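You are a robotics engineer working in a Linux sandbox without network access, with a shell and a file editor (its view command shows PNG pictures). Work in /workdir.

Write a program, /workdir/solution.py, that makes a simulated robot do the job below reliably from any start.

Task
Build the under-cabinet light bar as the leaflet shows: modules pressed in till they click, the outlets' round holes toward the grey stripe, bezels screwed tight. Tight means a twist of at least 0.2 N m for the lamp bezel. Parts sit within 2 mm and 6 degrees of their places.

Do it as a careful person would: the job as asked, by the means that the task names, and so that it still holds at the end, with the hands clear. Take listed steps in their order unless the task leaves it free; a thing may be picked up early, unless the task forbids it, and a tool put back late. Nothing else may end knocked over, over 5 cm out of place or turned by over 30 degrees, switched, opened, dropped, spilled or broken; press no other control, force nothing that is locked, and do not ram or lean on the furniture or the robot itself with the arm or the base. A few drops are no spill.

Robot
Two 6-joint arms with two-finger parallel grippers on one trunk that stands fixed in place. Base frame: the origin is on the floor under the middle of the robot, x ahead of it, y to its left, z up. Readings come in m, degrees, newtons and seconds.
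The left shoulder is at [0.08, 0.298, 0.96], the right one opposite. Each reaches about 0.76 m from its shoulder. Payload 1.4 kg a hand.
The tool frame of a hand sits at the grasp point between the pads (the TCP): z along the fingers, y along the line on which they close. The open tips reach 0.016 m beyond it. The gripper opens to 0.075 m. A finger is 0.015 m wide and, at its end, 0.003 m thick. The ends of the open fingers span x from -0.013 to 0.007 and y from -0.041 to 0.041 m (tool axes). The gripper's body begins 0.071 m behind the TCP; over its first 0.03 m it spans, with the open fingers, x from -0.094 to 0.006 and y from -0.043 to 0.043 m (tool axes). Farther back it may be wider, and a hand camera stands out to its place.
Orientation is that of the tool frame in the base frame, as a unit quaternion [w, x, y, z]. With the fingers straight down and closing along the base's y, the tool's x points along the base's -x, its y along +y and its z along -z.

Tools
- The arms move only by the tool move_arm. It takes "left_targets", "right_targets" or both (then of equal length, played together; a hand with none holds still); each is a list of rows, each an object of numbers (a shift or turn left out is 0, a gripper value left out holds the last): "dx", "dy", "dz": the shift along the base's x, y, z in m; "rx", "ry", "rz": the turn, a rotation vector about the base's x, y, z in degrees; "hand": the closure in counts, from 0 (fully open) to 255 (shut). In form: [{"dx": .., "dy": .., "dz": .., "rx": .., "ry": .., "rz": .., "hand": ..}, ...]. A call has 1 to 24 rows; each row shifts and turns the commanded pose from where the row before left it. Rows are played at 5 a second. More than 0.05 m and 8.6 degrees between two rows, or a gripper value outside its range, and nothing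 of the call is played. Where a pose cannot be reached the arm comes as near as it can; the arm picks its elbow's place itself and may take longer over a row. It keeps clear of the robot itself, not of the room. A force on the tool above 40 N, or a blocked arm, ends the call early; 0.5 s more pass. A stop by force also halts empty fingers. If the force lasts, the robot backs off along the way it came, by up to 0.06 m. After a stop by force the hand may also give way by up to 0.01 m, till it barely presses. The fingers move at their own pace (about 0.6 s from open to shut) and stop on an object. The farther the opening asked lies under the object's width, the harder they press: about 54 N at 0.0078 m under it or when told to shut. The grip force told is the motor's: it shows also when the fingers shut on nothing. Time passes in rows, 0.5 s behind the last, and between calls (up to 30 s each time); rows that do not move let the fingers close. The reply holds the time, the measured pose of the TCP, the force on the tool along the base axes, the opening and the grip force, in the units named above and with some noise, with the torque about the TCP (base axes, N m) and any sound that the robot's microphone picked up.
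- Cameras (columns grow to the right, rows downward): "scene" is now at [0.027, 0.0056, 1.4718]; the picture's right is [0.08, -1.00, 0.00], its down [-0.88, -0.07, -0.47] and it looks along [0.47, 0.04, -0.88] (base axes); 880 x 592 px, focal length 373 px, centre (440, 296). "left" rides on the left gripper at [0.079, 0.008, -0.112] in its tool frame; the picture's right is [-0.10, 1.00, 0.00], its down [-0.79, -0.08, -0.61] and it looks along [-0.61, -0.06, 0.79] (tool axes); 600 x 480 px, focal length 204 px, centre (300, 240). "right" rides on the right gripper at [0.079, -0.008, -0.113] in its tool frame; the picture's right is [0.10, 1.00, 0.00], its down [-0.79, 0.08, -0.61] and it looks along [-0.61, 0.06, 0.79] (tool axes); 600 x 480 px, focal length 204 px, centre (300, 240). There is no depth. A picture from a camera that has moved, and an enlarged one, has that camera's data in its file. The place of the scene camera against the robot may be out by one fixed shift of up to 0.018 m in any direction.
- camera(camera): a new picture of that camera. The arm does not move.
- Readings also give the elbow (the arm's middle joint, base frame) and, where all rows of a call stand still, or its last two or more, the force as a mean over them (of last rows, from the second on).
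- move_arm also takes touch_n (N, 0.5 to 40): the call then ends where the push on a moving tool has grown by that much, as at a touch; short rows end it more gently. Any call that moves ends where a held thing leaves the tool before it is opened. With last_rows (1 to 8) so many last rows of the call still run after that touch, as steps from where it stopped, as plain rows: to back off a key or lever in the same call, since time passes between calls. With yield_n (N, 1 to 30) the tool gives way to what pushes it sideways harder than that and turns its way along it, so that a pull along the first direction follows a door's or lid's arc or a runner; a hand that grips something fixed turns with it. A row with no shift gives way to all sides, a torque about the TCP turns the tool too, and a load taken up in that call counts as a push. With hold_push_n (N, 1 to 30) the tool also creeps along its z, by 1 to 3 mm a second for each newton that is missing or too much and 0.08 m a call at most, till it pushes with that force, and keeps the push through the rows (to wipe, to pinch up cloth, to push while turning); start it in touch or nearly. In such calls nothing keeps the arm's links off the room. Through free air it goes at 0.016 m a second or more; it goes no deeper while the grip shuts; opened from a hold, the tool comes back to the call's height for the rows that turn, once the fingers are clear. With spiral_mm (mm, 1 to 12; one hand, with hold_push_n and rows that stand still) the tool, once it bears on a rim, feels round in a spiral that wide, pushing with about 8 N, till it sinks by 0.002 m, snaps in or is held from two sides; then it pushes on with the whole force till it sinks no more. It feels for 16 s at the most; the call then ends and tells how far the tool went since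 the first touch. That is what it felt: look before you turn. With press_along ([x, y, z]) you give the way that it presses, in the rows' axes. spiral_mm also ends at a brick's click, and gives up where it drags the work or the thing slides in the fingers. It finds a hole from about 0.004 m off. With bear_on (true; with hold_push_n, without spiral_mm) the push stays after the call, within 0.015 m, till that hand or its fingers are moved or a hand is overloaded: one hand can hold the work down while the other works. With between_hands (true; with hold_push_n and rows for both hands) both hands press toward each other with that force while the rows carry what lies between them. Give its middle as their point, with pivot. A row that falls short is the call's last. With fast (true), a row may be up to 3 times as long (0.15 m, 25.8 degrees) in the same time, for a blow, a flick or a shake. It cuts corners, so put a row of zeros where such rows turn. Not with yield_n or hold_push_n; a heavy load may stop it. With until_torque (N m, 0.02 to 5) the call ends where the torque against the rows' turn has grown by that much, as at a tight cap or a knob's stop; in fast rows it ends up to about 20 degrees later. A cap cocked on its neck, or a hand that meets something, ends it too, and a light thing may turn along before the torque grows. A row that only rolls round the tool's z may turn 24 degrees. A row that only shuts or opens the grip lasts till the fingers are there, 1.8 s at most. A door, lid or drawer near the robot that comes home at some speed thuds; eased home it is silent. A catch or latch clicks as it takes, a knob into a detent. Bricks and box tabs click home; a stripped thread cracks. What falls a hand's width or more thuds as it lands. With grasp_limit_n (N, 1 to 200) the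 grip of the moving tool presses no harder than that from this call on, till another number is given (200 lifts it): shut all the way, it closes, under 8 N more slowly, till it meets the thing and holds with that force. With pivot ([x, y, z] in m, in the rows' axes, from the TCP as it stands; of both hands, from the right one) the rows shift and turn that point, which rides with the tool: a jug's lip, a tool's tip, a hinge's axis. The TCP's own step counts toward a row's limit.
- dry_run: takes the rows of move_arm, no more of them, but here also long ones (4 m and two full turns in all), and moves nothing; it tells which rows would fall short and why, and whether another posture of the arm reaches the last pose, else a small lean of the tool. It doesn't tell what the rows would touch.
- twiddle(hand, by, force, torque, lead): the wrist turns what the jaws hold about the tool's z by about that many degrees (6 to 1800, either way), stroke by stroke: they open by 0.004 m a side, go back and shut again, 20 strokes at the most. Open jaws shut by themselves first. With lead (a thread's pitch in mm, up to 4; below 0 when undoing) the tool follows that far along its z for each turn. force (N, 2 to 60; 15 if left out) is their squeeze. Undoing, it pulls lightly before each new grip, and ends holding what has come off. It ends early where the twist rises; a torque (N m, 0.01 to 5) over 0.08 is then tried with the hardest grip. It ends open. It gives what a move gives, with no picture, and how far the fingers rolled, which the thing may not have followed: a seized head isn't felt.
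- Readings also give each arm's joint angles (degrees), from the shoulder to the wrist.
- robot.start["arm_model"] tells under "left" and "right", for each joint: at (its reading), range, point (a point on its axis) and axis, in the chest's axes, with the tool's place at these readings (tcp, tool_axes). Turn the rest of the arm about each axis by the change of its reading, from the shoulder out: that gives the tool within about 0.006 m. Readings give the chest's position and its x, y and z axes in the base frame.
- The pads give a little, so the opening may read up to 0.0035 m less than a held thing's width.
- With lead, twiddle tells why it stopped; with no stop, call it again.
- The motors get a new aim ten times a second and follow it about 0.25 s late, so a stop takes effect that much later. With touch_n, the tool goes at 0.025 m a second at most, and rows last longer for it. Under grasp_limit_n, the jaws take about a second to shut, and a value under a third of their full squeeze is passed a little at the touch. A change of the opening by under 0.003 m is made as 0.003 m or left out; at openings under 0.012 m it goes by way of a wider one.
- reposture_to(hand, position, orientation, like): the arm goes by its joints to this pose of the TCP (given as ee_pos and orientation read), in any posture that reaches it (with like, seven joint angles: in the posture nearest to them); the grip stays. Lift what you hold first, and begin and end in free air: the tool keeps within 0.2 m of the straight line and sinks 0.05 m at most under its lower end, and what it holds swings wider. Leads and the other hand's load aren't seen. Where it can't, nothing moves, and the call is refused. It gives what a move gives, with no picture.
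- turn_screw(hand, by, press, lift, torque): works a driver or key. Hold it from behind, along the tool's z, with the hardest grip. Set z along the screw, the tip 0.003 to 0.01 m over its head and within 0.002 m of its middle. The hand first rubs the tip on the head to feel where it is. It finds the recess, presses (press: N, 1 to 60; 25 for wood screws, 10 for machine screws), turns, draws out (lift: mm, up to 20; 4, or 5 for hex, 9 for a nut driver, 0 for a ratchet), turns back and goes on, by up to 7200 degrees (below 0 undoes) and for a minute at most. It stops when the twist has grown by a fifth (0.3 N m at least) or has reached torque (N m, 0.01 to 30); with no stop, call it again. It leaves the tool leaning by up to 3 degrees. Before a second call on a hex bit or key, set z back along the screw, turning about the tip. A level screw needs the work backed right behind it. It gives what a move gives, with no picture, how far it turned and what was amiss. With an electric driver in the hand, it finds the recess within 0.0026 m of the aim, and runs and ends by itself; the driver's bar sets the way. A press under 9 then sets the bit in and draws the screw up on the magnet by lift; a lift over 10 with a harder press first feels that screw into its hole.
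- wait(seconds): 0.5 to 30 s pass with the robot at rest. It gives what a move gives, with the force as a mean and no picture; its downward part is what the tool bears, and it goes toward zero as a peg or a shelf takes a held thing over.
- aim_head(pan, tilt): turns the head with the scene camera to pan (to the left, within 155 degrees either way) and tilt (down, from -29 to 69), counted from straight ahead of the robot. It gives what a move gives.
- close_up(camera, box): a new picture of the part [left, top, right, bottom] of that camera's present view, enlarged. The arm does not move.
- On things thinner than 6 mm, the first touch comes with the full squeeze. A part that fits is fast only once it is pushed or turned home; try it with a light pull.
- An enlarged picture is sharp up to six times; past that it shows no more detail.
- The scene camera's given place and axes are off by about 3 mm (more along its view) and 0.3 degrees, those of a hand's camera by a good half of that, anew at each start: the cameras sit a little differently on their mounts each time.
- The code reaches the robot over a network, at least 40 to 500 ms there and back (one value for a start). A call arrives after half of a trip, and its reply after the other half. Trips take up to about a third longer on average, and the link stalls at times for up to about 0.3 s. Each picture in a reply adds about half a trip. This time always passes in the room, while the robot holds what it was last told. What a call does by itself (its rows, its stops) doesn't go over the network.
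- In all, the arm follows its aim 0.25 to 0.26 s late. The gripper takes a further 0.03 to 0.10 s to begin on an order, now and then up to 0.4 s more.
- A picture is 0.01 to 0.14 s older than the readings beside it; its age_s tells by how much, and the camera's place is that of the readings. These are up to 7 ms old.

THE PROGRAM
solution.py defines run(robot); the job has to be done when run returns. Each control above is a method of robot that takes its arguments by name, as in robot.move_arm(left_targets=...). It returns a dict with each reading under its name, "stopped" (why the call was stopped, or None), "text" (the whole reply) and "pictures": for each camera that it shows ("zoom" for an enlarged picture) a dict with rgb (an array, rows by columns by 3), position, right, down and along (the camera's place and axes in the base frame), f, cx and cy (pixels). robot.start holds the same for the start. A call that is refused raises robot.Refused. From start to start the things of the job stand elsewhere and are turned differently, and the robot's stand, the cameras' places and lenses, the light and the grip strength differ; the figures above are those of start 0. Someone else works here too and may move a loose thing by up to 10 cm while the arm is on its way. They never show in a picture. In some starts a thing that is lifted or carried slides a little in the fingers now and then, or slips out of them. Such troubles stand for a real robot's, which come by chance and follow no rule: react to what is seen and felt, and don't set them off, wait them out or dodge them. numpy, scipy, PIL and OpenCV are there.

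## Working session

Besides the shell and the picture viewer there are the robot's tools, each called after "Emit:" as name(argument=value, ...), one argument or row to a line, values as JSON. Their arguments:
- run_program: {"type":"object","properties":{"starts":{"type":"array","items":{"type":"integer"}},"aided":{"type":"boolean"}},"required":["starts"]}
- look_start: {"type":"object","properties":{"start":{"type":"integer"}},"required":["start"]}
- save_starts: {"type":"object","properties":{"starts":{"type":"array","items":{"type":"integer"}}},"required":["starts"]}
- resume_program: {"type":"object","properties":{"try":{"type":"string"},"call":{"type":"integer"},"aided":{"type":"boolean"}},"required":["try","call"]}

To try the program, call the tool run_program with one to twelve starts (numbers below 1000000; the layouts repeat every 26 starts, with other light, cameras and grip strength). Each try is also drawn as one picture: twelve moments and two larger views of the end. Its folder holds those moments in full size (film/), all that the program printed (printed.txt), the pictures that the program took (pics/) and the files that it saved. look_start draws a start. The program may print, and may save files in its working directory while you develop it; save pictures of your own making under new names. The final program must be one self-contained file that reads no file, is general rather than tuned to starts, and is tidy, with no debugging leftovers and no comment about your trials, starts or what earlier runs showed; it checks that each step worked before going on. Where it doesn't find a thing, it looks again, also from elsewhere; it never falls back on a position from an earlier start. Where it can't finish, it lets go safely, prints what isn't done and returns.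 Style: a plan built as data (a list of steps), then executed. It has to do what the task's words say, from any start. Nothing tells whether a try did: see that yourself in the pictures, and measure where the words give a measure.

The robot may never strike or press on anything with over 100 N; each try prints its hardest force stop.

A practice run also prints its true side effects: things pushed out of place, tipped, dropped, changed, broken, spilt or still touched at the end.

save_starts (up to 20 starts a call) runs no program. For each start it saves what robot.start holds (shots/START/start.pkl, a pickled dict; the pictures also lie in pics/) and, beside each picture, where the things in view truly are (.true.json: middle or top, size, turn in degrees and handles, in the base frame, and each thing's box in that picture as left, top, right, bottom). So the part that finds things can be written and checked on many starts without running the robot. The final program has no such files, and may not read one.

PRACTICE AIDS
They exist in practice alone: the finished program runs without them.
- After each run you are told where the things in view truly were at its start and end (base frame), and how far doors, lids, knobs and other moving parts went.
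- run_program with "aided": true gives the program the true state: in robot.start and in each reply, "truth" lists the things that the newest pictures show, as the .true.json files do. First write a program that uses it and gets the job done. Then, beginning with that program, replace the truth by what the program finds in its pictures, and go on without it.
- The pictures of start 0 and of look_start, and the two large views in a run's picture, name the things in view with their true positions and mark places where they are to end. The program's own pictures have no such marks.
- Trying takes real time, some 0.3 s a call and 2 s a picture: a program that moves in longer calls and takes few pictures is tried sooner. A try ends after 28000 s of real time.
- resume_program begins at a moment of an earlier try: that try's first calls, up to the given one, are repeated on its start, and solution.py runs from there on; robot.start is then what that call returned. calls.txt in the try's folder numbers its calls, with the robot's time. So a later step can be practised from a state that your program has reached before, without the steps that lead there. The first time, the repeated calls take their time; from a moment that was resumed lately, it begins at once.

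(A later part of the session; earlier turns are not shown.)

```bash
cd /workdir; cat src/d_tracker.py
```

```text
# ---------------------------------------------------------------- where things truly are

ARM_STATE = {"left": 0, "right": 21}
SCENE_STATE, BAR_STATE, PART_STATE = slice(42, 48), slice(48, 51), slice(51, 57)
BACKLASH = 0.13
JOINT_SCATTER = 0.17
REACHES = ((2, 1.2, 0.7, 0.5), (6, 4, 3, 2, 1.2, 0.7, 0.5))


def twist(values):
    return frame(values[:3] * MM, rot(values[3:] * DEG))


def fading(side):
    return slice(ARM_STATE[side] + 15, ARM_STATE[side] + 21)


class Tracker:
    """A Kalman filter over the arms' errors, the cameras' mounts, the bar and one part (mm, degrees).

    Each arm has six joint offsets, three sags, six mount errors and six offsets that fade as it moves.
    """

    def __init__(self):
        self.mounts = {}
        self.shape, self.holder, self.nominal = None, None, np.eye(4)
        self.built = BAR
        self.reset()

    def reset(self):
        arm_mean = np.r_[np.zeros(6), 0.4, 0.15, 2.0, np.zeros(12)]
        arm_spread = np.r_[[2.0] * 6, 0.4, 0.4, 1.5, [1.8] * 3, [0.17] * 3, [JOINT_SCATTER] * 6]
        self.state = np.r_[arm_mean, arm_mean, np.zeros(15)]
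        self.cov = np.diag(np.r_[arm_spread, arm_spread, [10] * 3, [0.3] * 3, 30, 30, 5, np.zeros(6)] ** 2)

    def offsets(self, side, q, lag, state=None):
        own = (self.state if state is None else state)[ARM_STATE[side]:]
        a, b, c = np.sin(np.cumsum(q[1:4]) * DEG)
        wrist = 0.12 * c
        elbow = wrist + 0.48 * b
        sag = np.r_[0, own[6:9] * (elbow + 0.77 * a, elbow, wrist), 0, 0]
        return own[:6] + sag + own[15:21] - BACKLASH * lag

    def tool(self, side, q, lag, state=None):
        return forward(side, q + self.offsets(side, q, lag, state))

    def camera(self, picture, state=None):
        state = self.state if state is None else state
        if picture.hand is None:
            return picture.read @ twist(state[SCENE_STATE])
        side, (q, lag, _) = picture.camera, picture.hand
        return self.tool(side, q, lag, state) @ self.mount(side, state)

    def mount(self, side, state):
        return self.mounts[side] @ twist(state[ARM_STATE[side] + 9:ARM_STATE[side] + 15])

    def bar(self, state=None):
        x, y, yaw = (self.state if state is None else state)[BAR_STATE]
        return upright(x * MM, y * MM, BAR_Z, yaw)

    def part(self, state=None):
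        """The followed part's pose: in the frame of the hand or the bar that holds it, else in the base frame."""
        return self.nominal @ twist((self.state if state is None else state)[PART_STATE])

    def follow(self, shape, pose, spread, holder=None):
        self.shape, self.holder, self.nominal = shape, holder, pose
        self.state[PART_STATE] = 0
        self.cov[PART_STATE], self.cov[:, PART_STATE] = 0, 0
        self.loosen(PART_STATE, spread)

    def twin(self):
        other = copy.copy(self)
        other.state, other.cov = self.state.copy(), self.cov.copy()
        return other

    def place_bar(self, pose, spread):
        self.state[BAR_STATE] = *pose[:2, 3] / MM, yaw_of(pose)
        self.cov[BAR_STATE], self.cov[:, BAR_STATE] = 0, 0
        self.loosen(BAR_STATE, spread)

    def forget(self):
        self.follow(None, np.eye(4), np.zeros(6))

    def loosen(self, where, spread):
        self.cov[where, where] += np.diag(np.array(spread, float) ** 2)

    def arm_moved(self, side, travel):
        keep = np.ones(len(self.state))
        where = fading(side)
        keep[where] = np.exp(-(travel + min(3, 10 * travel.max())) / 20)
        self.state *= keep
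        self.cov *= np.outer(keep, keep)
        self.loosen(where, JOINT_SCATTER * np.sqrt(1 - keep[where] ** 2))

    def seen(self, picture, what, state=None):
        """Pose of the bar, the part or the hand in the camera's axes."""
        state = self.state if state is None else state
        if what == "hand":
            return inverse(self.mount(picture.camera, state))
        if what == "part" and self.holder in SIDES:
            return inverse(self.mount(self.holder, state)) @ self.part(state)
        pose = inverse(self.camera(picture, state))
        if what == "bar" or self.holder == "bar":
            pose = pose @ self.bar(state)
        return pose if what == "bar" else pose @ self.part(state)

    def _slopes(self, picture, what):
        """How the pose in the camera's axes twists with each entry of the state."""
        back = inverse(self.seen(picture, what))
        slopes = np.zeros((6, len(self.state)))
        start = ARM_STATE.get(picture.camera)
        own = np.r_[SCENE_STATE] if start is None else np.arange(start, start + 21)
        for k in np.r_[own, BAR_STATE, PART_STATE]:
            state = self.state.copy()
            state[k] += 0.01
            change = self.seen(picture, what, state) @ back
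            slopes[:, k] = np.r_[change[:3, 3], rotvec(change[:3, :3])] / 0.01
        return slopes

    def edges(self, picture, what):
        bar, blockers = self.seen(picture, "bar"), []
        if picture.hand is not None:
            blockers.append((hand_shape(picture.hand[2]), self.seen(picture, "hand"), 1.2 * MM))
        if what == "part":
            blockers.append((self.built, bar, -0.5 * MM))
            return visible_edges(picture, self.shape, self.seen(picture, "part"), blockers)
        if self.shape is not None and self.holder in (None, "bar", picture.camera):
            blockers.append((self.shape, self.seen(picture, "part"), 1.5 * MM))
        return visible_edges(picture, self.built, bar, blockers)

    def _guesses(self, picture, what, span, rolls, count):
        """States for the best of a grid of shifts across the view, and of rolls about it."""
        edges = self.edges(picture, what)
        if len(edges) < 12:
            return []
        ray = unit(np.median(edges[:, :3], axis=0))
        middle = ray * np.median(np.linalg.norm(edges[:, :3], axis=1))
        a = unit(np.cross(ray, (0, 1, 0)))
        b = np.cross(ray, a)
        steps = np.linspace(-span, span, 2 * min(25, int(span * picture.f / middle[2] / 1.5) + 1) + 1)
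        shifts = (steps[:, None, None] * a + steps[:, None] * b).reshape(-1, 3)
        scores = []
        for roll in rolls:
            rolled, spin = edges.copy(), rot(ray * roll * DEG)
            rolled[:, :3], rolled[:, 3:6] = edges[:, :3] @ spin.T, edges[:, 3:6] @ spin.T
            scores.append(shift_scores(picture, rolled, shifts).reshape(len(steps), -1))
        rows = [np.r_[a, np.cross(middle, a)], np.r_[b, np.cross(middle, b)], np.r_[0, 0, 0, ray]]
        used = 3 if len(rolls) > 1 else 2
        slopes = np.array(rows[:used]) @ self._slopes(picture, what)
        noise = np.diag(np.array([0.1 * MM, 0.1 * MM, 0.5 * DEG])[:used] ** 2)
        gain = self.cov @ slopes.T @ np.linalg.inv(slopes @ self.cov @ slopes.T + noise)
        return [self.state + gain @ np.array([steps[i], steps[j], rolls[k] * DEG])[:used]
                for k, i, j in peaks(np.array(scores), count)]

    def _measure(self, picture, what, reach, slopes):
        edges = self.edges(picture, what)
        if len(edges) < 12:
            return None
        points = edges[:, :3]
        normals = picture.normals(points, edges[:, 3:6])
        scale = picture.f / points[:, 2]
        reach = max(1.2, reach * MM * float(np.median(scale)))
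        offset, strength = picture.trace(points, normals, edges[:, 6], reach)
        push = np.c_[normals, -(normals * points[:, :2]).sum(1) / points[:, 2]] * scale[:, None]
        noise = np.hypot(0.3, 0.1 * MM * scale)
        return (np.c_[push, np.cross(points, push)] @ slopes, offset, strength, edges[:, 7], noise, reach)

    def _refine(self, pictures, what, start, reaches):
        """Draws the state onto the pictures' edges. Returns the covariance and the share of edges found."""
        slopes, identity = None, np.eye(len(start))
        for reach in reaches:
            if slopes is None or reach > 1.5:
                slopes = [self._slopes(picture, what) for picture in pictures]
            found = [self._measure(picture, what, reach, slope) for picture, slope in zip(pictures, slopes)]
            found = [measured for measured in found if measured]
            step = np.zeros(len(start))
            for _ in range(4):
                normal, pull = 0 * identity, 0 * step
                for rows, offset, strength, weight, noise, pixels in found:
                    miss = (offset - rows @ step) / np.maximum(1.5 * noise, 0.4 * pixels)
                    weights = weight * strength ** 2 / (1 + miss ** 2) ** 2 / noise ** 2 / (1 + weight.sum() / 60)
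                    normal += rows.T @ (rows * weights[:, None])
                    pull += rows.T @ (weights * offset)
                cov = np.linalg.solve(identity + self.cov @ normal, self.cov)
                step = start - self.state + cov @ (pull - normal @ (start - self.state))
            self.state = self.state + step
        hits = sum(weight @ ((abs(offset - rows @ step) < 2.2 * noise) & (strength > 0.35))
                   for rows, offset, strength, weight, noise, _ in found)
        return (cov + cov.T) / 2, hits / (8 + sum(measured[3].sum() for measured in found))

    def _best_fit(self, pictures, what, span, rolls, enough):
        start = self.state
        guesses = self._guesses(pictures[0], what, span * MM, rolls, 3) if span else []
        best = (0.0, start, self.cov)
        order = REACHES[::-1] if what == "bar" and len(rolls) > 1 else REACHES
        for reaches, guess in itertools.product(order, guesses[:1] + [start] + guesses[1:]):
            if best[0] > enough + 0.1 * (reaches is order[0]):
                break
            self.state = guess
            cov, share = self._refine(pictures, what, start, reaches)
            if share > best[0]:
                best = (share, self.state, cov)
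        return best

    def fit(self, pictures, what, span=0, rolls=(0,), least=0.5, enough=0.65):
        """Fits the bar or the part, first sought up to span (mm) from where it is expected.

        Returns the share of its edges that were found. Under the least share nothing is changed;
        with enough, other guesses aren't tried.
        """
        share, state, cov = self.twin()._best_fit(pictures, what, span, rolls, enough)
        if 0 < share < least and pictures[0].hand is not None:
            looser = self.twin()
            looser.loosen(fading(pictures[0].camera), [2 * JOINT_SCATTER] * 6)
            share, state, cov = looser._best_fit(pictures, what, span, rolls, enough)
        if share >= least:
            self.state, self.cov = state, cov
        return share
```

```bash
cd /workdir; cat src/h_bench.py
```

```text
# ---------------------------------------------------------------- keeping track of the table

CALIBRATION_VIEWS = [(0.45, 0.16, 0.88, -10, 15), (0.56, 0.16, 0.88, -20, 38), (0.50, 0.18, 0.87, 40, 15),
                     (0.47, 0.20, 0.87, -85, 20), (0.36, 0.17, 0.87, -30, 25), (0.46, 0.16, 0.86, -20, 0)]
HIGH_VIEWS = [(0.42, 0.2, 0.9, -15, 0), (0.52, 0.2, 0.95, -15, 18)]
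HEAD_AIMS = [(0, 56), (10, 50), (-10, 62)]
TILES = list(itertools.product([(0.5, 0.84), (0.18, 0.53)], [(0.15, 0.58), (-0.2, 0.2), (-0.58, -0.15)]))
NUDGED = (1.5, 1.5, 0.3)
FOUND, CLEAR, HOUSING_FOUND = 0.42, 0.62, 0.56
CLEARANCE, UNSEEN = 28 * MM, 25 * MM


def mirrored(side, x, y, z, heading, tilt):
    """A tool pose that is given for the left arm, for either arm."""
    sign = 1 if side == "left" else -1
    return frame((x, y * sign, z), attitude(heading * sign, tilt))


class Bench:
    """Knows what lies where, and moves the hands about above it."""

    def __init__(self, robot):
        self.robot, self.tracker = robot, Tracker()
        self.arms = {side: Arm(robot, self.tracker, side) for side in SIDES}
        self.arm, self.calibrated = self.arms[SIDES[0]], False
        self.needed, self.parts, self.missed = collections.Counter(), [], []
        self.clutter, self.leaflet, self.mishaps = None, None, []

    def things(self, without=None):
        loose = [(SHAPES[part.form], part.pose) for part in self.parts if part is not without]
        return [(self.tracker.built, self.tracker.bar()), (LEAFLET, self.leaflet), *loose]

    def room(self, without=None, more=()):
        return Room(self.clutter, [*self.things(without), *more], self.mishaps)

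    def calibrate(self):
        """Finds the housing and uses it to learn the arms' and cameras' errors."""
        tracker, arms = self.tracker, list(self.arms.values())
        move_both(*arms, *(arm.sweep(PARK_JOINTS[arm.side]) for arm in arms))
        for pan, tilt in HEAD_AIMS:
            self.robot.aim_head(pan=pan, tilt=tilt)
            picture = self.head_picture()
            tracker.place_bar(find_bar(overhead([picture], picture.read), BAR), (30, 30, 5))
            if tracker.fit([picture], "bar", 6) >= 0.5:
                break
        else:
            raise Trouble("the housing isn't to be seen")
        fitted = collections.Counter()
        for view in CALIBRATION_VIEWS:
            move_both(*arms, *(arm.sweep(arm.wanted(mirrored(arm.side, *view))) for arm in arms))
            for arm in arms:
                span, rolls = [(40, np.arange(-8, 9, 2)), (25, np.arange(-6, 7, 2)), (20, (0,)), (10, (0,))][
                    min(3, fitted[arm.side])]
                fitted[arm.side] += tracker.fit([arm.picture()], "bar", span, rolls, least=0.6) >= 0.6
        move_both(*arms, *(arm.sweep(PARK_JOINTS[arm.side]) for arm in arms))
        log("calibrated", dict(fitted), tracker.state[BAR_STATE], tracker.state[SCENE_STATE])  #D
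        if min(fitted[side] for side in SIDES) < 3:
            tracker.reset()
            raise Trouble("the hand cameras don't make out the housing")
        self.calibrated = True

    def head_picture(self):
        return Picture("scene", self.robot.camera(camera="scene")["pictures"]["scene"])

    def head_view(self):
        """The table as the head sees it, in detail. The housing's place is brought up to date."""
        tracker, whole = self.tracker, self.head_picture()
        pictures, eye = [whole], tracker.camera(whole)
        for xs, ys in TILES:
            corners = whole.project(apply(inverse(eye), list(itertools.product(xs, ys, (TABLE_Z, BAR_Z)))))
            low, high = (np.clip(corner, 0, whole.size).round() for corner in (corners.min(0), corners.max(0)))
            pictures.append(Picture("scene", enlarge(self.robot, "scene", low, high)))
        view, fresh = overhead(pictures, eye), tracker.twin()
        fresh.place_bar(find_bar(view, tracker.built, round(yaw_of(tracker.bar()))), (8, 8, 1.5))
        tracker.loosen(BAR_STATE, (3, 3, 0.7))
        shares = fresh.fit(pictures, "bar", 14), tracker.fit(pictures, "bar", 14)
        log("head: bar %.2f %.2f" % shares, fresh.state[BAR_STATE], tracker.state[BAR_STATE])  #D
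        if shares[0] > shares[1] + 0.03:
            tracker.state, tracker.cov = fresh.state, fresh.cov
        if tracker.built is BAR:
            tracker.state[BAR_STATE][2] = yaw_by_stripe(view, tracker.bar())
        return view

    def hand_views(self):
        """Stretches of the table as the hand cameras see them from high up."""
        for view, side in itertools.product(HIGH_VIEWS, SIDES):
            arm = self.call_up(side)
            self.travel(arm, mirrored(side, *view))
            whole = arm.picture()
            self.tracker.fit([whole], "bar", 14, least=0.7)
            boxes = [(whole.size * (left, 0), whole.size * (left + 0.5, 0.5)) for left in (0.05, 0.45)]
            yield overhead([Picture(side, enlarge(self.robot, side, *box)) for box in boxes], self.tracker.camera(whole))

    def misses(self, part):
        """How often such a part was sought in vain at this place."""
        return sum(other.kind == part.kind and other.near(part, 12 * MM) for other in self.missed)

    def lacking(self):
        return self.needed - collections.Counter(part.kind for part in self.parts if self.misses(part) < 2)

    def note_parts(self, found):
        """Adds the new ones among the parts found, as far as they are needed."""
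        known = self.parts + [part for part in found if not any(part.near(other, 28 * MM) for other in self.parts)]
        known.sort(key=lambda part: (self.misses(part), not part.checked))
        self.parts = [part for kind, count in self.needed.items()
                      for part in [other for other in known if other.kind == kind][:count]]
        log("survey", len(found), *["%s(%d,%d)%s" % (p.form, *p.pose[:2, 3] * 1000, "" if p.sure else "?" if p.checked else "!") for p in self.parts])  #D

    def note_strays(self, view):
        """Seeks what is still lacking as having fallen, near where the last trouble was."""
        self.parts = [part for part in self.parts if self.misses(part) < 2]
        for kind in self.lacking():
            strays = find_strays(view, kind, self.things(), (self.mishaps or [self.tracker.bar()])[-1][:2, 3])
            self.note_parts([part for part in strays if self.misses(part) < 2][:1])

    def survey(self):
        """Looks for all parts that are still to be fitted: with the head, and if need be with the hands."""
        for arm in self.arms.values():
            self.park(arm)
        self.tracker.forget()
        view = self.head_view()
        bar = self.tracker.bar()
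        found = find_parts(view, bar)
        for part in found:
            part.checked = self.clutter is None or any(old.checked and old.near(part, 12 * MM) for old in self.parts)
        self.parts, self.leaflet = [part for part in self.parts if not part.standing], find_leaflet(view, bar)
        self.note_parts(found)
        self.note_strays(view)
        self.clutter = find_clutter(view, bar, found + self.parts)
        keep(view.rgb, "survey")  #D
        views = self.hand_views()
        while self.lacking() and (view := next(views, None)):
            keep(view.rgb, "survey")  #D
            self.note_parts(find_parts(view, self.tracker.bar()))
            self.note_strays(view)

    def travel(self, arm, goal):
        """Goes up as far as is needed to clear things, across, and straight down to the goal."""
        tracker, room, start = self.tracker, self.room(), arm.pose()
        if norm((goal - start)[:2, 3]) > 60 * MM:
            room.top = room.top.clip(TABLE_Z + UNSEEN)
        points, loaded = [finger_points(arm.gap), body_points(arm.side)], tracker.holder == arm.side
        if loaded:
            points += [apply(tracker.part(), hull) for hull in tracker.shape.hulls]
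        for level in np.arange(min(start[2, 3], goal[2, 3], 0.96), 0.97, 0.012):
            ends = raised(start, max(0, level - start[2, 3])), raised(goal, max(8 * MM, level - goal[2, 3]))
            way = np.linspace(*(joints(arm.side, pose, LEAST_BEND) for pose in ends), 60)
            if room.headroom(np.array([forward(arm.side, q) for q in way]), np.vstack(points), 12).min() > CLEARANCE:
                break
        if level > start[2, 3] + 2 * MM:
            arm.go(ends[0], 15 * MM, rest=2)
        arm.follow(arm.sweep(arm.wanted(ends[1]), arm.wanted(ends[0]), pace=0.5 if loaded else 0.8), rest=2)
        arm.follow(arm.line(goal, ends[1], 10 * MM))

    def park(self, arm):
        if abs(arm.q - PARK_JOINTS[arm.side]).max() > 8:
            self.travel(arm, forward(arm.side, PARK_JOINTS[arm.side]))

    def call_up(self, side):
        """One arm, with the other one out of its way."""
        self.park(self.arms[SIDES[side == SIDES[0]]])
        self.arm = self.arms[side]
        return self.arm

    def find_housing(self, pictures, spot):
        """Fits the housing near its known place; a fit that is far off at a spot in view must be clearly better."""
        tracker, far = self.tracker, self.tracker.twin()
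        share = tracker.fit(pictures, "bar", 8, least=HOUSING_FOUND)
        if 0.05 < share < 0.78:
            far.loosen(BAR_STATE, (4, 4, 1))
            other = far.fit(pictures, "bar", 22, (-4, -2, 0, 2, 4), HOUSING_FOUND, max(0.65, share + 0.06))
            jump = norm(apply(far.seen(pictures[0], "bar") @ inverse(tracker.seen(pictures[0], "bar")), spot) - spot)
            log("  far %.2f %.2f jump %.1f" % (share, other, jump * 1000))  #D
            if other > share + np.interp(jump / MM, (0, 10), (0.01, 0.06)):
                tracker.state, tracker.cov, share = far.state, far.cov, other
        return share

    def look(self, arm, span, wide=False, rolls=(0,)):
        """Fits the followed part, and in a wide look the housing too.

        Returns the enlarged picture and the shares of the part's and the housing's edges that were found.
        """
        tracker, corners = self.tracker, self.tracker.shape.corners
        pictures = [arm.picture()] if wide else []
        middle = apply(tracker.seen(arm.view(), "part"), corners.mean(0))
        pictures.append(arm.picture(middle, 0.05 if wide else np.ptp(corners, axis=0).max() / 2 + (10 + span) * MM))
        housing = self.find_housing(pictures, middle) if wide else 0.0
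        share = tracker.fit(pictures[-1:], "part", span, rolls, least=FOUND)
        shown(tracker, pictures, share, housing, wide)  #D
        return pictures[-1], share, housing

    def viewpoints(self, place, axis=None):
        """Arms and poses that show a place from several sides; an axis is one to look along."""
        room, options = self.room(), []
        for side, back in itertools.product(SIDES, (0.0, 0.05, 0.1, 0.15, 0.2)):
            away, mount = outward(side, place), self.tracker.mounts[side]
            angles = list(itertools.product(heading_of(away) + np.arange(-75, 76, 15), (5, 20, 35, 50)))
            poses = np.array([frame(place[:3, 3] - back * away + (0, 0, 0.09), attitude(*pair)) for pair in angles])
            rays, seen = unit(place[:3, 3] - (poses @ mount)[:, :3, 3]), (np.linalg.inv(poses) @ place)[:, :3, 3]
            costs = room.cost(side, poses, OPEN) + 20 * back - (0 if axis is None else 8 * abs(rays @ axis))
            costs += 6 * hand_shape(OPEN).hides(seen, mount[:3, 3], 6 * MM) + 3 * (np.array(angles)[:, 1] > 40)
            options += [(cost, side, pose, ray) for cost, pose, ray in zip(costs, poses, rays) if cost < 20]
        options.sort(key=lambda option: option[0])
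        while options:
            _, side, pose, ray = options[0]
            yield side, pose
            options = [option for option in options if option[3] @ ray < 0.9]
```

```bash
cd /workdir; cat src/i_handler.py
```

```text
# ---------------------------------------------------------------- taking up and setting down

GRIP = {"cover": 40, "reflector": 25, "lens": 25, "bezel": 25}
FULL_GRIP = 200


def squeezed(form, held):
    """Where a part ends up in the tool frame once the pads have squared and centred it."""
    closing = held[1, :3] * (1, 1, 0)
    if form not in ROUND:
        closing[0 if form in ONE_WAY else abs(closing[:2]).argmin()] = 0
    swing = np.cross(held[:3, :3] @ unit(closing), (0, 1, 0))
    rotation = rot(unit(swing) * math.asin(min(1.0, norm(swing)))) @ held[:3, :3]
    pinch = np.array([0, 0, PINCH_HEIGHT[form] + 4]) * MM
    return frame(apply(held, pinch) * (1, 0, 1) - rotation @ pinch, rotation)


def likeliest_form(tracker, picture, part):
    """The form and pose that account for the most edges; what was thought so far counts a little more."""
    view, options = overhead([picture], tracker.camera(picture)), []
    blockers = [(tracker.built, inverse(view.read) @ tracker.bar(), 1 * MM)]
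    for _, guess in [(0, part), *match_forms(view, part.kind, *part.middle[:2], 24, blockers)]:
        probe = tracker.twin()
        probe.follow(WHOLE.get(guess.form, SHAPES[guess.form]), guess.pose, (3, 3, 0.3, 1, 1, 4))
        share = probe.fit([picture], "part", 6, least=0.3)
        merit = (share - 1 / 3) * probe.edges(picture, "part")[:, 7].sum()
        log("  examine", guess.form, rel(guess.pose)[[0, 1, 5]], "%.2f %.2f %.1f" % (_, share, merit))  #D
        options.append((merit * (1.1 if guess.form == part.form else 1) + 5 * (guess is part), guess.form, probe.part()))
    return max(options, key=lambda option: option[0])[1:]


class Handler(Bench):
    """Takes parts up and sets them down."""

    def __init__(self, robot):
        super().__init__(robot)
        self.held, self.held_gap = None, 0.0

    def sight(self, arm, part):
        """Finds a loose part exactly. Tells whether it lies as was thought."""
        rolls = (0,) if part.form in ROUND else (-6, -3, 0, 3, 6)
        picture, share, _ = self.look(arm, 14, wide=True, rolls=rolls)
        if share < FOUND:
            self.missed.append(part)
            if part.standing:
                part.checked = False
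            else:
                self.parts.remove(part)
            raise Trouble(f"the {part.kind} isn't where it was")
        pose = self.tracker.part()
        sense = facing(part.form, picture, self.tracker.seen(picture, "part"))
        log("  sighted", part.form, rel(inverse(part.pose) @ pose), "facing %.2f" % sense)  #D
        moved, part.pose = norm(pose[:3, 3] - part.pose[:3, 3]), pose
        return part.weigh(sense) and part.sure and moved < 10 * MM

    def watch(self, part):
        unrest = (0.1, 0, 0) if part.standing else (1, 1.5, 1.5) if part.form in FALLS else (3, 4, 4)
        self.tracker.follow(SHAPES[part.form], part.pose, (6, 6, *unrest, 0 if part.form in ROUND else 5))

    def examine(self, arm, part):
        """Tries all the ways in which a part can lie. It is checked once that bears out what was thought."""
        tracker = self.tracker
        tracker.forget()
        tracker.fit([arm.picture()], "bar", 8, least=0.7)
        picture = arm.picture(apply(inverse(tracker.camera(arm.view())), part.middle), 0.07)
        stash(self, part, picture)  #D
        form, pose = likeliest_form(tracker, picture, part)
        part.checked, part.belief = form == part.form, 0.0
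        part.form, part.pose = form, upright(*pose[:2, 3], TABLE_Z, yaw_of(pose))

    def inspect(self, part):
        """Looks at a part from close by till it is clear how it lies and which way it faces.

        If that stays in doubt, the likeliest way is taken; taking it up and fitting it then put that to the test.
        """
        axis = part.pose[:3, 1] if part.form == "cover" else None
        for side, pose in itertools.islice(self.viewpoints(part.pose, axis), 5):
            arm = self.call_up(side)
            arm.spread(OPEN)
            self.travel(arm, pose)
            if not part.checked:
                self.examine(arm, part)
            self.watch(part)
            self.sight(arm, part)
            if part.sure:
                return
        log("  GUESSED", part.form)  #D
        part.checked, part.belief = True, 0.6

    def take(self, part, grasp):
        """Takes up a part. Returns the arm, or nothing if the part turned out to lie otherwise."""
        arm, tracker, form = self.call_up(grasp.side), self.tracker, part.form
        hold = grasp_pose(form, grasp.heading, grasp.tilt, grasp.bank)
        away = turn(2, grasp.heading) @ turn(0, grasp.bank)[:, 2]
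        top = height_of(form) - PINCH_HEIGHT[form] * MM
        square = not (grasp.bank or skew_of(form, grasp.heading))

        def tool(up):
            return tracker.part() @ shifted(hold, up * away)

        self.watch(part)
        arm.spread(grasp.opening)
        self.travel(arm, tool(top + 22 * MM))
        if not self.sight(arm, part):
            return None
        self.settle(arm, tool(top + 6 * MM), (4, 2.5, 5))
        arm.go(tool(0), 5 * MM)
        self.look(arm, 3)
        self.settle(arm, tool(0), (3, 3.5, 1.7))
        if not square:
            arm.shut(6)
        arm.shut(GRIP.get(part.kind, FULL_GRIP))
        log("  shut", "%.1f" % (arm.gap * 1000))  #D
        if not -4.5 * MM < arm.gap - width_of(form, grasp.heading) < 2 * MM:
            part.checked = False
            raise Trouble(f"the fingers didn't get hold of the {part.kind}")
        spread = (1.5, 1.5, 1.5, 1.5, 1.5, 1.5) if square else (6, 4, 4, 4, 8, 4)
        tracker.follow(SHAPES[form], squeezed(form, inverse(arm.pose()) @ tracker.part()), spread, arm.side)
        self.parts.remove(part)
        self.held, self.held_gap = part, arm.gap
        arm.rise(25 * MM)
        self.check_hold(arm, 4 if square else 12)
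        return arm

    def settle(self, arm, pose, within):
        """Comes down on a pose till the tool is so near (mm): along the heading, the closing line and upward."""
        axes = np.array([np.cross(pose[:3, 1], (0, 0, 1)), pose[:3, 1], (0, 0, 1)])
        for tries in range(7):
            miss = axes @ (arm.pose() - pose)[:3, 3] / MM
            log("  settle", miss)  #D
            if (abs(miss) < np.array(within) * (1 + 0.2 * max(0, tries - 1))).all():
                return
            if miss[2] < -0.7 * within[2]:
                arm.go(raised(pose, 8 * MM), 6 * MM, rest=1)
            arm.go(pose, 6 * MM)
        raise Trouble(f"the {arm.side} hand doesn't come to rest where it should")

    def find_held(self, arm, span=4):
        """Finds how the part lies in the fingers now, and tells whether that worked."""
        if self.look(arm, span)[1] >= 0.55:
            return True
        self.tracker.loosen(PART_STATE, (5, 5, 5, 6, 6, 6))
        return self.look(arm, 14, rolls=(-10, 0, 10))[1] >= FOUND

    def check_hold(self, arm, span=4):
        if arm.gap < self.held_gap - 5 * MM or not self.find_held(arm, span):
            raise Trouble(f"the {self.held.kind} isn't in the fingers as it should be")

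    def tool_for(self, pose):
        """The tool's pose that gives the held part this one."""
        return pose @ inverse(self.tracker.part())

    def release(self, arm, by=9 * MM):
        """Lets go; the tracker goes on following the part."""
        tracker = self.tracker
        arm.relax()
        pose = arm.pose() @ tracker.part()
        arm.spread(min(OPEN, arm.gap + by))
        tracker.follow(tracker.shape, pose, (1.5, 1.5, 1.5, 2, 2, 2))
        self.held = None

    def set_down(self, arm, place):
        part, tracker = self.held, self.tracker
        self.travel(arm, self.tool_for(raised(place, 16 * MM)))
        tracker.loosen(PART_STATE, np.ones(6))
        self.find_held(arm)
        arm.go(self.tool_for(raised(place, 3 * MM)), 4 * MM, rest=1)
        arm.bear([(self.tool_for(place), force * DOWN) for force in (1, 2, 3)], tracker.part()[:3, 3], rest=2)
        self.release(arm, OPENING[part.form] * MM - arm.gap)
        pose = tracker.part()
        log("  set down", rel(inverse(place) @ pose))  #D
        part.checked &= lean_of(place) < 5
        if lean_of(place) > 45 and part.form in FALLS:
            then = FALLS[part.form].then
            part.form, pose = then, pose @ SHAPES[part.form].rest @ inverse(SHAPES[then].rest)
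        part.pose = upright(*pose[:2, 3], TABLE_Z, yaw_of(pose))
        self.parts.append(part)
        arm.rise(TABLE_Z + height_of(part.form) + 31 * MM - arm.pose()[2, 3])

    def put_by(self, arm, step):
        """Sets the held part down where it can be taken up well; a fallen one turned, if this hold allows it."""
        room, bar, form, held = self.room(), self.tracker.bar(), self.held.form, self.tracker.part()
        if form in FALLS:
            costs, places = turn_costs(room, arm.side, form, bar, inverse(held)[None])
            log("  turn cost %.1f" % costs.min(initial=NOWHERE))  #D
            if costs.min(initial=NOWHERE) < NOWHERE:
                return self.set_down(arm, places[costs.argmin()])
        cost, place = choose_spot(room, bar, arm.side, form, held, onward_costs(room, step, form, bar))
        if cost >= NOWHERE: log("  ANY SPOT")  #D
        return self.set_down(arm, place if cost < NOWHERE else any_spot(room, bar, arm.side, form, held))

    def choose(self, step):
        """The part that suits a step best, and the grasp for it."""
        bar, options = self.tracker.bar(), []
        for part in self.parts:
            if part.kind == step.kind:
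                room = self.room(without=part)
                grasp = choose_grasp(room, part.form, part.pose, onward_costs(room, step, part.form, bar))
                options.append((grasp.cost - 6 * part.pose[1, 3], part, grasp))
        if not options:
            raise Trouble(f"no {step.kind} was found")
        _, part, grasp = min(options, key=lambda option: option[0])
        log("choose", part.form, rel(part.pose)[[0, 1, 5]], grasp.side, np.array([grasp.cost, grasp.opening * 1000, *grasp[3:]]))  #D
        return part, grasp

    def draw_nearer(self, part):
        """Lays the shut fingers on a part that can't be grasped where it is, and draws it toward the robot."""
        cost, side, touch, shift = choose_drag(self.room(without=part), part.form, part.pose)
        log("drag", side, "%.1f" % cost, rel(touch), shift * 1000)  #D
        if cost >= NOWHERE / 2:
            raise Trouble(f"the {part.kind} is out of reach")
        arm, place = self.call_up(side), part.pose[:3, 3]
        arm.spread(0)
        self.watch(part)
        self.travel(arm, raised(touch, 25 * MM))
        self.sight(arm, part)
        touch = shifted(touch, self.tracker.part()[:3, 3] - place)
        self.settle(arm, raised(touch, 8 * MM), (4, 3, 5))
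        arm.go(touch, 3 * MM, rest=0)
        arm.bear([(raised(touch, -2 * MM), force * DOWN) for force in (1, 2, 3)], TIP, rest=2)
        log("  touch", (arm.pose() - touch)[:3, 3] * 1000)  #D
        way = arm.line(shifted(touch, shift + 2 * MM * DOWN), step=3 * MM)
        arm.play(arm.rows(way, TIP, 3.5 * DOWN + 1.5 * unit(shift)) + [{}] * 2)
        log("  drawn", (arm.pose() - touch)[:3, 3] * 1000)  #D
        arm.relax()
        arm.rise(35 * MM)
        self.survey()

    def go_for(self, part, grasp):
        """Does what comes next to get a part into a hand. Returns the arm once it holds the part."""
        if not part.sure:
            return self.inspect(part)
        return self.draw_nearer(part) if grasp.cost >= NOWHERE else self.take(part, grasp)

    def hemmed_in(self):
        """The parts that could later be reached only close over loosely stacked ones, with grasps for now."""
        bar, anyhow = self.tracker.bar(), dict.fromkeys(SIDES, 0)
        for part in self.parts:
            if part.pose[0, 3] > bar[0, 3] and part.form in (*LOOSE, "bezel"):
                now, later = (choose_grasp(room, part.form, part.pose, anyhow)
                              for room in (self.room(part), self.room(part, [(STACKS, bar)])))
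                if now.cost >= NOWHERE or later.cost > now.cost + 2.5:
                    log("gather", part.kind, rel(part.pose)[:2], now.cost, later.cost)  #D
                    yield part, now

    def gather(self, steps):
        """Brings the hemmed-in parts before the housing."""
        for _ in range(12):
            part, grasp = next(self.hemmed_in(), (None, None))
            if part is None:
                return
            if arm := self.go_for(part, grasp):
                self.put_by(arm, next(step for step in reversed(steps) if step.kind == part.kind))

    def fetch(self, step):
        """Gets a part into a hand such that it can be fitted. Returns the arm and the seat, turned to suit."""
        for _ in range(16):
            part, grasp = self.choose(step)
            arm = self.go_for(part, grasp)
            if arm is None:
                continue
            if part.form in FALLS:
                self.put_by(arm, step)
                continue
            room, bar, folds = self.room(), self.tracker.bar(), SYMMETRY[step.kind]
            turns = np.array([upright(0, 0, 0, 360 * k / folds) for k in range(folds)])
            costs = mount_costs(room, arm.side, step, bar, turns @ inverse(self.tracker.part()))
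            allowed = detour_cost(step.kind, onward_costs(room, step, step.kind, bar))
            allowed += (grasp.tilt / 30) ** 2 + 1 + 3 * part.set_downs
            log("  mount cost %.1f of %.1f" % (costs.min(), allowed), "held", rel(inverse(grasp_pose(step.kind, grasp.heading - skew_of(step.kind, grasp.heading), grasp.tilt)) @ inverse(self.tracker.part())))  #D
            deep = apply(inverse(self.tracker.part()), TIP)[2] < LOWEST_PINCH.get(step.kind, 0) * MM
            if costs.min() < allowed and not (deep or grasp.bank or skew_of(step.kind, grasp.heading)):
                return arm, step.seat @ turns[costs.argmin()]
            self.put_by(arm, step)
            part.set_downs += 1
        raise Trouble(f"no good hold on the {step.kind} was found")
```

```bash
cd /workdir; cat src/j_fitter.py
```

```text
# ---------------------------------------------------------------- fitting

SIDE_PUSHES = (1.6, 2.3, 3.0, 3.7, 4.4)
NUDGES = [(0, 0), (0, 0), (-1.5, 1.5), (-1.5, -1.5), (1.5, 0), (-2.5, 0)]
PRESSES = (8, 12, 16, 19, 22, 25, 28, 31, 34)
FEEL = 3.0
TIGHT = 0.3


class Astray(Trouble):
    """A part that was let go isn't in its seat."""


class Fitter(Handler):
    """Fits parts to the housing."""

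    @property
    def clicks(self):
        return sum(arm.clicks for arm in self.arms.values())

    def offset(self, arm, seat):
        """The followed part's pose in its seat's axes."""
        tracker = self.tracker
        if tracker.holder == "bar":
            return inverse(seat) @ tracker.part()
        return inverse(tracker.bar() @ seat) @ arm.pose() @ tracker.part()

    def depth(self, arm, seat):
        """How many mm the part still has to sink."""
        return self.offset(arm, seat)[2, 3] / MM

    def within(self, arm, seat, depth, aside=2.5, lean=5):
        """Whether the part is over its seat and no more than so many mm short of it."""
        offset = self.offset(arm, seat)
        near = -3 * MM < offset[2, 3] < depth * MM and norm(offset[:2, 3]) < aside * MM and lean_of(offset) < lean
        return near and self.tracker.shape is not None

    def entered(self, arm, kind, seat, slack=0.0):
        """Whether the held part is well in its seat."""
        entry = ENTRIES[kind]
        return self.clicks > 0 or self.within(arm, seat, entry.inside, entry.aside + slack, 2 * entry.aside)

    def look_at_work(self, arm, span=4):
        """Finds the housing and the followed part in one look."""
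        tracker = self.tracker
        tracker.loosen(BAR_STATE, NUDGED)
        tracker.loosen(PART_STATE, np.ones(6) * bool(self.held))
        picture, part, housing = self.look(arm, span, wide=True)
        if housing < HOUSING_FOUND:
            raise Trouble("the housing isn't where it was")
        if self.held and part < 0.55:
            self.check_hold(arm)
        elif self.held and self.held.kind == "outlet" and facing("outlet", picture, tracker.seen(picture, "part")) < -0.4:
            raise Trouble("the outlet faces the wrong way")
        return part

    def approach(self, arm, pose):
        if norm((arm.pose() - pose)[:2, 3]) > 15 * MM or apart(arm.pose(), pose)[1] > 12:
            self.travel(arm, pose)
        else:
            arm.go(pose, 6 * MM)

    def still_lies(self, arm, seat, base, others):
        """Tells, with the next part in hand, whether the loose part that it is to cover is in its seat."""
        tracker = self.tracker
        self.travel(arm, self.tool_for(raised(tracker.bar() @ seat, (ENTRIES[self.held.kind].height + 42) * MM)))
        self.look_at_work(arm)
        probe = tracker.twin()
        probe.built = assembled(others).joined(tracker.shape, inverse(tracker.bar()) @ arm.pose() @ tracker.part())
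        probe.follow(SHAPES[base.kind], base.seat, (1, 1, 0.7, 1.5, 1.5, 0), "bar")
        picture = arm.picture(apply(probe.seen(arm.view(), "part"), (0, 0, 0)), 0.04)
        share = probe.fit([picture], "part", 2, least=FOUND)
        offset = inverse(base.seat) @ probe.part()
        led = colours(picture, probe.seen(picture, "bar") @ upright(*base.seat[:2, 3], 0), patch((-4, 4), (-4, 4), 20.6))
        yellow = np.median(tint(led, np.zeros(3))[2])
        shown(probe, [picture], share, 0, False)  #D
        log("  beneath", base.kind, "%.2f yellow %.2f" % (share, yellow), rel(offset))  #D
        covered = base.kind == "reflector" or yellow < 0.22
        return covered and share >= FOUND and norm(offset[:3, 3]) < 2.5 * MM and lean_of(offset) < 5

    def lean_in(self, arm, kind, seat, nudge):
        """Dips one edge of the part into its seat, slides it till it meets the wall, and rights it."""
        tracker, entry = self.tracker, ENTRIES[kind]
        axes = tracker.bar()[:3, :3]
        lead, inboard = outward(arm.side, tracker.bar() @ seat), np.zeros(3)
        if kind in MODULES:
            lead = axes @ unit(np.sign(lead @ axes) * (1, 1, 0))
        if kind == "cover":
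            lead, inboard = axes[:, 0] * np.sign(axes[0, 0]), -np.sign(seat[1, 3]) * axes[:, 1]
        aside = (nudge[0] * lead + nudge[1] * np.cross((0, 0, 1), lead) * (kind != "cover")) * MM

        def tool(lean, back, up, out=0.0):
            pose = raised(tracker.bar() @ seat, entry.height * MM)
            pose = tipped(pose[:3, 3] + lead * entry.reach * MM, lead, lean * LEAN * np.sign(entry.reach)) @ pose
            return self.tool_for(shifted(pose, aside - (back * lead + up * DOWN + out * inboard) * MM))

        def bear(*keys):
            arm.bear(keys, tracker.part()[:3, 3])
            log("  bear", rel(inverse(frame(rotation=seat[:3, :3].T)) @ self.offset(arm, seat) @ frame(rotation=seat[:3, :3].T)), np.round(keys[-1][1], 1))  #D
            return (tool(1, -1, -2) - arm.pose())[:3, 3] * (1, 1, 0) / MM, self.depth(arm, seat)

        self.approach(arm, tool(1, entry.back, 14, 4))
        self.look_at_work(arm)
        arm.go(tool(1, entry.back, 4, 4), 3 * MM)
        hug = 1.8 * inboard
        if kind == "cover":
            self.settle(arm, tool(1, entry.back, 2.5, 3), (2.5, 2.5, 2))
            arm.play(arm.rows(arm.line(tool(1, entry.back, 2.5)), tracker.part()[:3, 3], hug) + [{}] * 2)
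        else:
            arm.go(tool(1, entry.back, -2), 2 * MM, rest=0)
        left, dipped = bear(*[(tool(1, entry.back, -2), hug + share * FEEL * DOWN) for share in (0.3, 0.6, 1)])
        push = 0 * lead
        for strength in SIDE_PUSHES:
            before = left @ lead
            push = lead if kind == "cover" else unit(left + lead * max(1, 4 - before))
            left, depth = bear((tool(1, 0, -2), hug + strength * push + FEEL * DOWN))
            if depth < dipped - 2.5 or left @ lead < -1.2:
                push = 0 * lead
                break
            if depth < dipped - 0.6 and before - 0.5 < left @ lead < 1.5:
                break
        bear(*[(tool(lean, 0, -2), hug + 1.2 * push + FEEL * DOWN) for lean in (0.67, 0.33, 0)])

    def sink(self, arm, kind, seat, rock=0.0):
        """Lets the part down as far as it goes easily, rocking it by so many degrees."""
        floor, before = ENTRIES[kind].floor, np.inf
        while floor + 1 < self.depth(arm, seat) < before - 0.7:
            before = self.depth(arm, seat)
            pose = raised(self.tracker.bar() @ seat, max(floor, before - 4) * MM)
            ways = [tipped(pose[:3, 3], turn(2, 90 * k)[0], rock) for k in range(4 if rock else 1)] + [np.eye(4)]
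            arm.bear([(self.tool_for(way @ pose), (FEEL + 1 + rock) * DOWN) for way in ways], self.tracker.part()[:3, 3])
            log("  sunk", rel(self.offset(arm, seat)), rock)  #D
        arm.relax()
        self.look_at_work(arm)
        log("  in?", rel(self.offset(arm, seat)))  #D

    def insert(self, arm, kind, seat):
        """Brings the held part well into its seat."""
        entry = ENTRIES[kind]
        for nudge in NUDGES:
            self.lean_in(arm, kind, seat, nudge)
            self.sink(arm, kind, seat)
            if not self.entered(arm, kind, seat) and self.within(arm, seat, entry.height + 2):
                self.sink(arm, kind, seat, rock=2.5)
            if self.entered(arm, kind, seat):
                return
            arm.rise((entry.height + 8 - self.depth(arm, seat)) * MM, 4 * MM)
        raise Trouble(f"the {kind} doesn't go into its seat")

    def press(self, arm, pose, point, most=PRESSES[-1]):
        """Pushes down harder and harder till there is a click or the arm can do no more."""
        arm.lag[:] = 0
        push, clicks = FEEL * DOWN, self.clicks
        for force in PRESSES:
            harder = arm.firm_push(pose, point, force)
            if self.clicks > clicks or force > most or harder is None:
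                break
            if not arm.bear([(pose, (push + harder) / 2), (pose, harder)], point, 2, may_stop=True):
                return
            push = harder
            log("  press", force, push, arm.reply[arm.side + "_ft_force"], (arm.pose() - pose)[:3, 3] * 1000, self.clicks)  #D
        arm.bear([(pose, share * push) for share in (0.6, 0.3, 0)], point, 2)

    def push_home(self, arm, kind, seat, up, most):
        """Presses a part that stands in its seat, so many mm short of home, with the fingertips."""
        tracker, gap = self.tracker, {"cover": 0, "lamp": 24 * MM}.get(kind, 27 * MM)
        top = {"cover": 30, "lamp": 15.6}.get(kind, 32) * MM
        tip, room = np.array([5, 0, 15.5]) * MM, self.room()
        headings = np.arange(0, 360, 10 if kind in ROUND else 90 if kind in MODULES else 180)
        angles = np.array(list(itertools.product(headings, np.arange(3, 46, 3))))
        poses = np.array([frame((0, 0, top) - attitude(*pair) @ tip, attitude(*pair)) for pair in angles])
        costs = room.cost(arm.side, raised(tracker.bar() @ seat, 4 * MM) @ poses, gap) + (angles[:, 1] / 20) ** 2
        if costs.min() >= NOWHERE:
            raise Trouble(f"the {kind} can't be pressed")

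        def tool(height):
            return raised(tracker.bar() @ seat, height * MM) @ poses[costs.argmin()]

        arm.spread(gap)
        self.approach(arm, tool(up + 16))
        self.look_at_work(arm)
        self.settle(arm, tool(up + 5), (3, 1.5, 3))
        arm.go(tool(up), 3 * MM, rest=0)
        for height in np.arange(up, -2, -2):
            arm.bear([(tool(max(0, height)), 4 * DOWN)], tip)
        log("  tips on", angles[costs.argmin()], (arm.pose() - tool(0))[:3, 3] * 1000)  #D
        self.press(arm, tool(0), tip, most)
        arm.rise(30 * MM)

    def inspect_seat(self, arm, kind, seat, play, good, up=0.0, strict=False):
        """Tells whether a part that was let go is no more than so many mm (good) short of its seat.

        Play is how far it can lie off (mm, degrees). In doubt it is looked at from other sides too;
        if it isn't found at all, the tracker stops following it.
        """
        tracker, seen, play = self.tracker, False, np.array(play, float)
        others = (pose for side, pose in self.viewpoints(tracker.bar() @ seat) if side == arm.side)
        for pose in itertools.chain([None], itertools.islice(others, 2)):
            if pose is not None:
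                arm.spread(OPEN)
                self.travel(arm, pose)
            if seen:
                tracker.loosen(PART_STATE, play / 2)
            else:
                play *= 1 if pose is None else 1.8
                tracker.follow(SHAPES[kind], raised(seat, up * MM), play, "bar")
            share = self.look_at_work(arm, 2 * max(play[:3]))
            log("  sits", rel(self.offset(arm, seat)))  #D
            if share >= (CLEAR if strict else FOUND) and self.within(arm, seat, good, 1.8, 3 if strict else 5):
                return True
            seen |= share >= FOUND and self.depth(arm, seat) > -3
        if not seen:
            tracker.forget()
        return False

    def slide_on(self, arm, kind, seat):
        self.insert(arm, kind, seat)
        self.release(arm)
        arm.rise(30 * MM)
        arm.spread(50 * MM)

    def push_flush(self, arm, kind, seat):
        for most in (12, 22, 0):
            if self.inspect_seat(arm, kind, seat, (0.4, 0.6, 6, 1, 1, 0.5), 1.2 if most == 12 else 1.9, 2):
                return
            if not self.within(arm, seat, 20, 3):
                raise Astray("the cover isn't on its rail")
            if most:
                self.push_home(arm, kind, seat, max(0, self.depth(arm, seat)), most)
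                arm.spread(50 * MM)
        raise Trouble("the cover doesn't sit flush")

    def press_in(self, arm, kind, seat):
        self.insert(arm, kind, seat)
        if not self.clicks:
            self.press(arm, self.tool_for(self.tracker.bar() @ seat), self.tracker.part()[:3, 3])
        self.release(arm, 8 * MM)
        arm.rise(30 * MM)

    def click_home(self, arm, kind, seat):
        sits = self.inspect_seat(arm, kind, seat, (0.5, 0.5, 3, 1, 1, 0.5), 5)
        if not sits and not self.clicks:
            raise Astray(f"the {kind} isn't down in its seat")
        if sits and (not self.clicks or self.depth(arm, seat) > 2.5):
            self.push_home(arm, kind, seat, max(1, self.depth(arm, seat)), 22 if self.clicks else PRESSES[-1])
        if not self.clicks:
            raise Trouble(f"the {kind} hasn't clicked")

    def lay_in(self, arm, kind, seat):
        self.insert(arm, kind, seat)
        arm.bear([(self.tool_for(self.tracker.bar() @ seat), FEEL * DOWN)], self.tracker.part()[:3, 3], 2)
        self.release(arm)
        arm.rise(25 * MM)

    def put_over(self, arm, kind, seat):
        """Lowers the held part straight till it rests, and lets go."""
        tracker, entry = self.tracker, ENTRIES[kind]

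        def above(height):
            return self.tool_for(raised(tracker.bar() @ seat, height * MM))

        for _ in range(4):
            self.approach(arm, above(entry.height + 16))
            self.look_at_work(arm)
            self.settle(arm, above(entry.height + 2), (2, 2, 3))
            arm.go(above(entry.floor + 2), 3 * MM, rest=0)
            arm.bear([(above(entry.floor), force * DOWN) for force in (1, 2, 3)], tracker.part()[:3, 3], 2)
            arm.relax()
            self.look_at_work(arm)
            log("  on?", rel(self.offset(arm, seat)))  #D
            if self.entered(arm, kind, seat):
                return self.release(arm, 15 * MM)
            arm.go(above(entry.height + 6), 4 * MM)
        raise Trouble(f"the {kind} doesn't go onto its seat")

    def lay_on(self, arm, kind, seat):
        self.put_over(arm, kind, seat)
        arm.rise(12 * MM)
        self.line_up(arm, seat)

    def swing(self, arm, place, hold):
        """Turns the open fingers round a place on the housing, till they have this pose in its axes."""
        place = self.tracker.bar() @ place
        back = yaw_of(arm.pose() @ inverse(place @ hold))
        angles = np.linspace(back, 0, 2 + int(abs(back) / 7))
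        arm.follow([arm.wanted(place @ upright(0, 0, 0, angle) @ hold) for angle in angles])

    def line_up(self, arm, seat):
        """Shuts the fingers lightly round a lamp and what lies on it, from two sides, to set them in line."""
        tracker, place, opening = self.tracker, upright(*seat[:2, 3], 3 * MM), 58 * MM

        def tool(hold, up=0):
            return raised(tracker.bar() @ place, up * MM) @ hold

        headings, tilt = choose_stroke(self.room(), arm.side, "lamp", tracker.bar() @ place, opening)
        first, second = sorted((grasp_pose("lamp", heading, tilt) for heading in headings[:16][[0, -1]]),
                               key=lambda hold: apart(arm.pose(), tool(hold))[1])
        log("  line up", headings[0], headings[-1], tilt)  #D
        tracker.follow(tracker.shape, seat, (2, 2, 2, 4, 4, 0), "bar")
        arm.spread(opening)
        self.approach(arm, tool(first, 36))
        self.look_at_work(arm)
        self.settle(arm, tool(first, 27), (3, 2.5, 4))
        arm.go(tool(first), 5 * MM)
        for hold in (first, second):
            if hold is second:
                self.swing(arm, place, hold)
            self.settle(arm, tool(hold), (3, 2.5, 2.5))
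            arm.shut(6)
            log("  pinched %.1f" % (arm.gap * 1000))  #D
            arm.spread(opening)
        arm.rise(45 * MM)

    def check_lying(self, arm, kind, seat):
        for strict in (True, True, False):
            if self.inspect_seat(arm, kind, seat, (2, 2, 2, 4, 4, 0), 1.8, strict=strict):
                return
            if not strict or not self.within(arm, seat, 8, 6, 15):
                raise Astray(f"the {kind} lies askew")
            self.line_up(arm, seat)

    def screw_tight(self, arm, kind, seat):
        tracker, place, opening = self.tracker, upright(*seat[:2, 3], 3 * MM), 70 * MM
        tracker.follow(SHAPES[kind], place, np.zeros(6), "bar")
        headings, tilt = choose_stroke(self.room(), arm.side, kind, tracker.bar() @ place, opening)
        log("  stroke", headings[0], headings[-1], tilt)  #D

        def tool(heading):
            return tracker.bar() @ place @ grasp_pose(kind, heading, tilt)

        arm.spread(opening)
        if norm(arm.pose()[:3, 3] - tool(0)[:3, 3]) > 25 * MM:
            self.travel(arm, tool(headings[0]))
        turned, stops = 0.0, 0
        while stops < 2:
            self.swing(arm, place, grasp_pose(kind, headings[0], tilt))
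            tracker.loosen(BAR_STATE, (1, 1, 0.3))
            share = tracker.fit([arm.picture()], "bar", 6, least=0.6)
            arm.shut(22)
            if turned > 1700 or abs(arm.gap - width_of(kind, 0)) > 3 * MM:
                raise Astray("the bezel doesn't come tight")
            start, point = arm.pose(), inverse(grasp_pose(kind, 0, tilt))[:3, 3]
            rows = arm.rows([arm.wanted(tool(heading)) for heading in headings[1:]], point, FEEL * DOWN)
            ran = arm.play(rows + [{}], may_stop=True, until_torque=TIGHT)
            angle = -yaw_of(arm.pose() @ inverse(start))
            turned, stops = turned + angle, 0 if ran else stops + 1 if angle < 20 else 1
            log("  turned %.0f" % turned, "%.2f" % share, tracker.state[BAR_STATE], "gap %.1f" % (arm.gap * 1000), arm.reply[arm.side + "_ft_torque"], (arm.pose() - tool(headings[-1]))[:3, 3] * 1000)  #D
            arm.relax()
            arm.spread(opening)
        arm.rise(35 * MM)
        if not self.inspect_seat(arm, kind, seat, (0.5, 0.5, 3, 2, 2, 0), 1.9):
            raise Trouble("the bezel is stiff before it is down")
```

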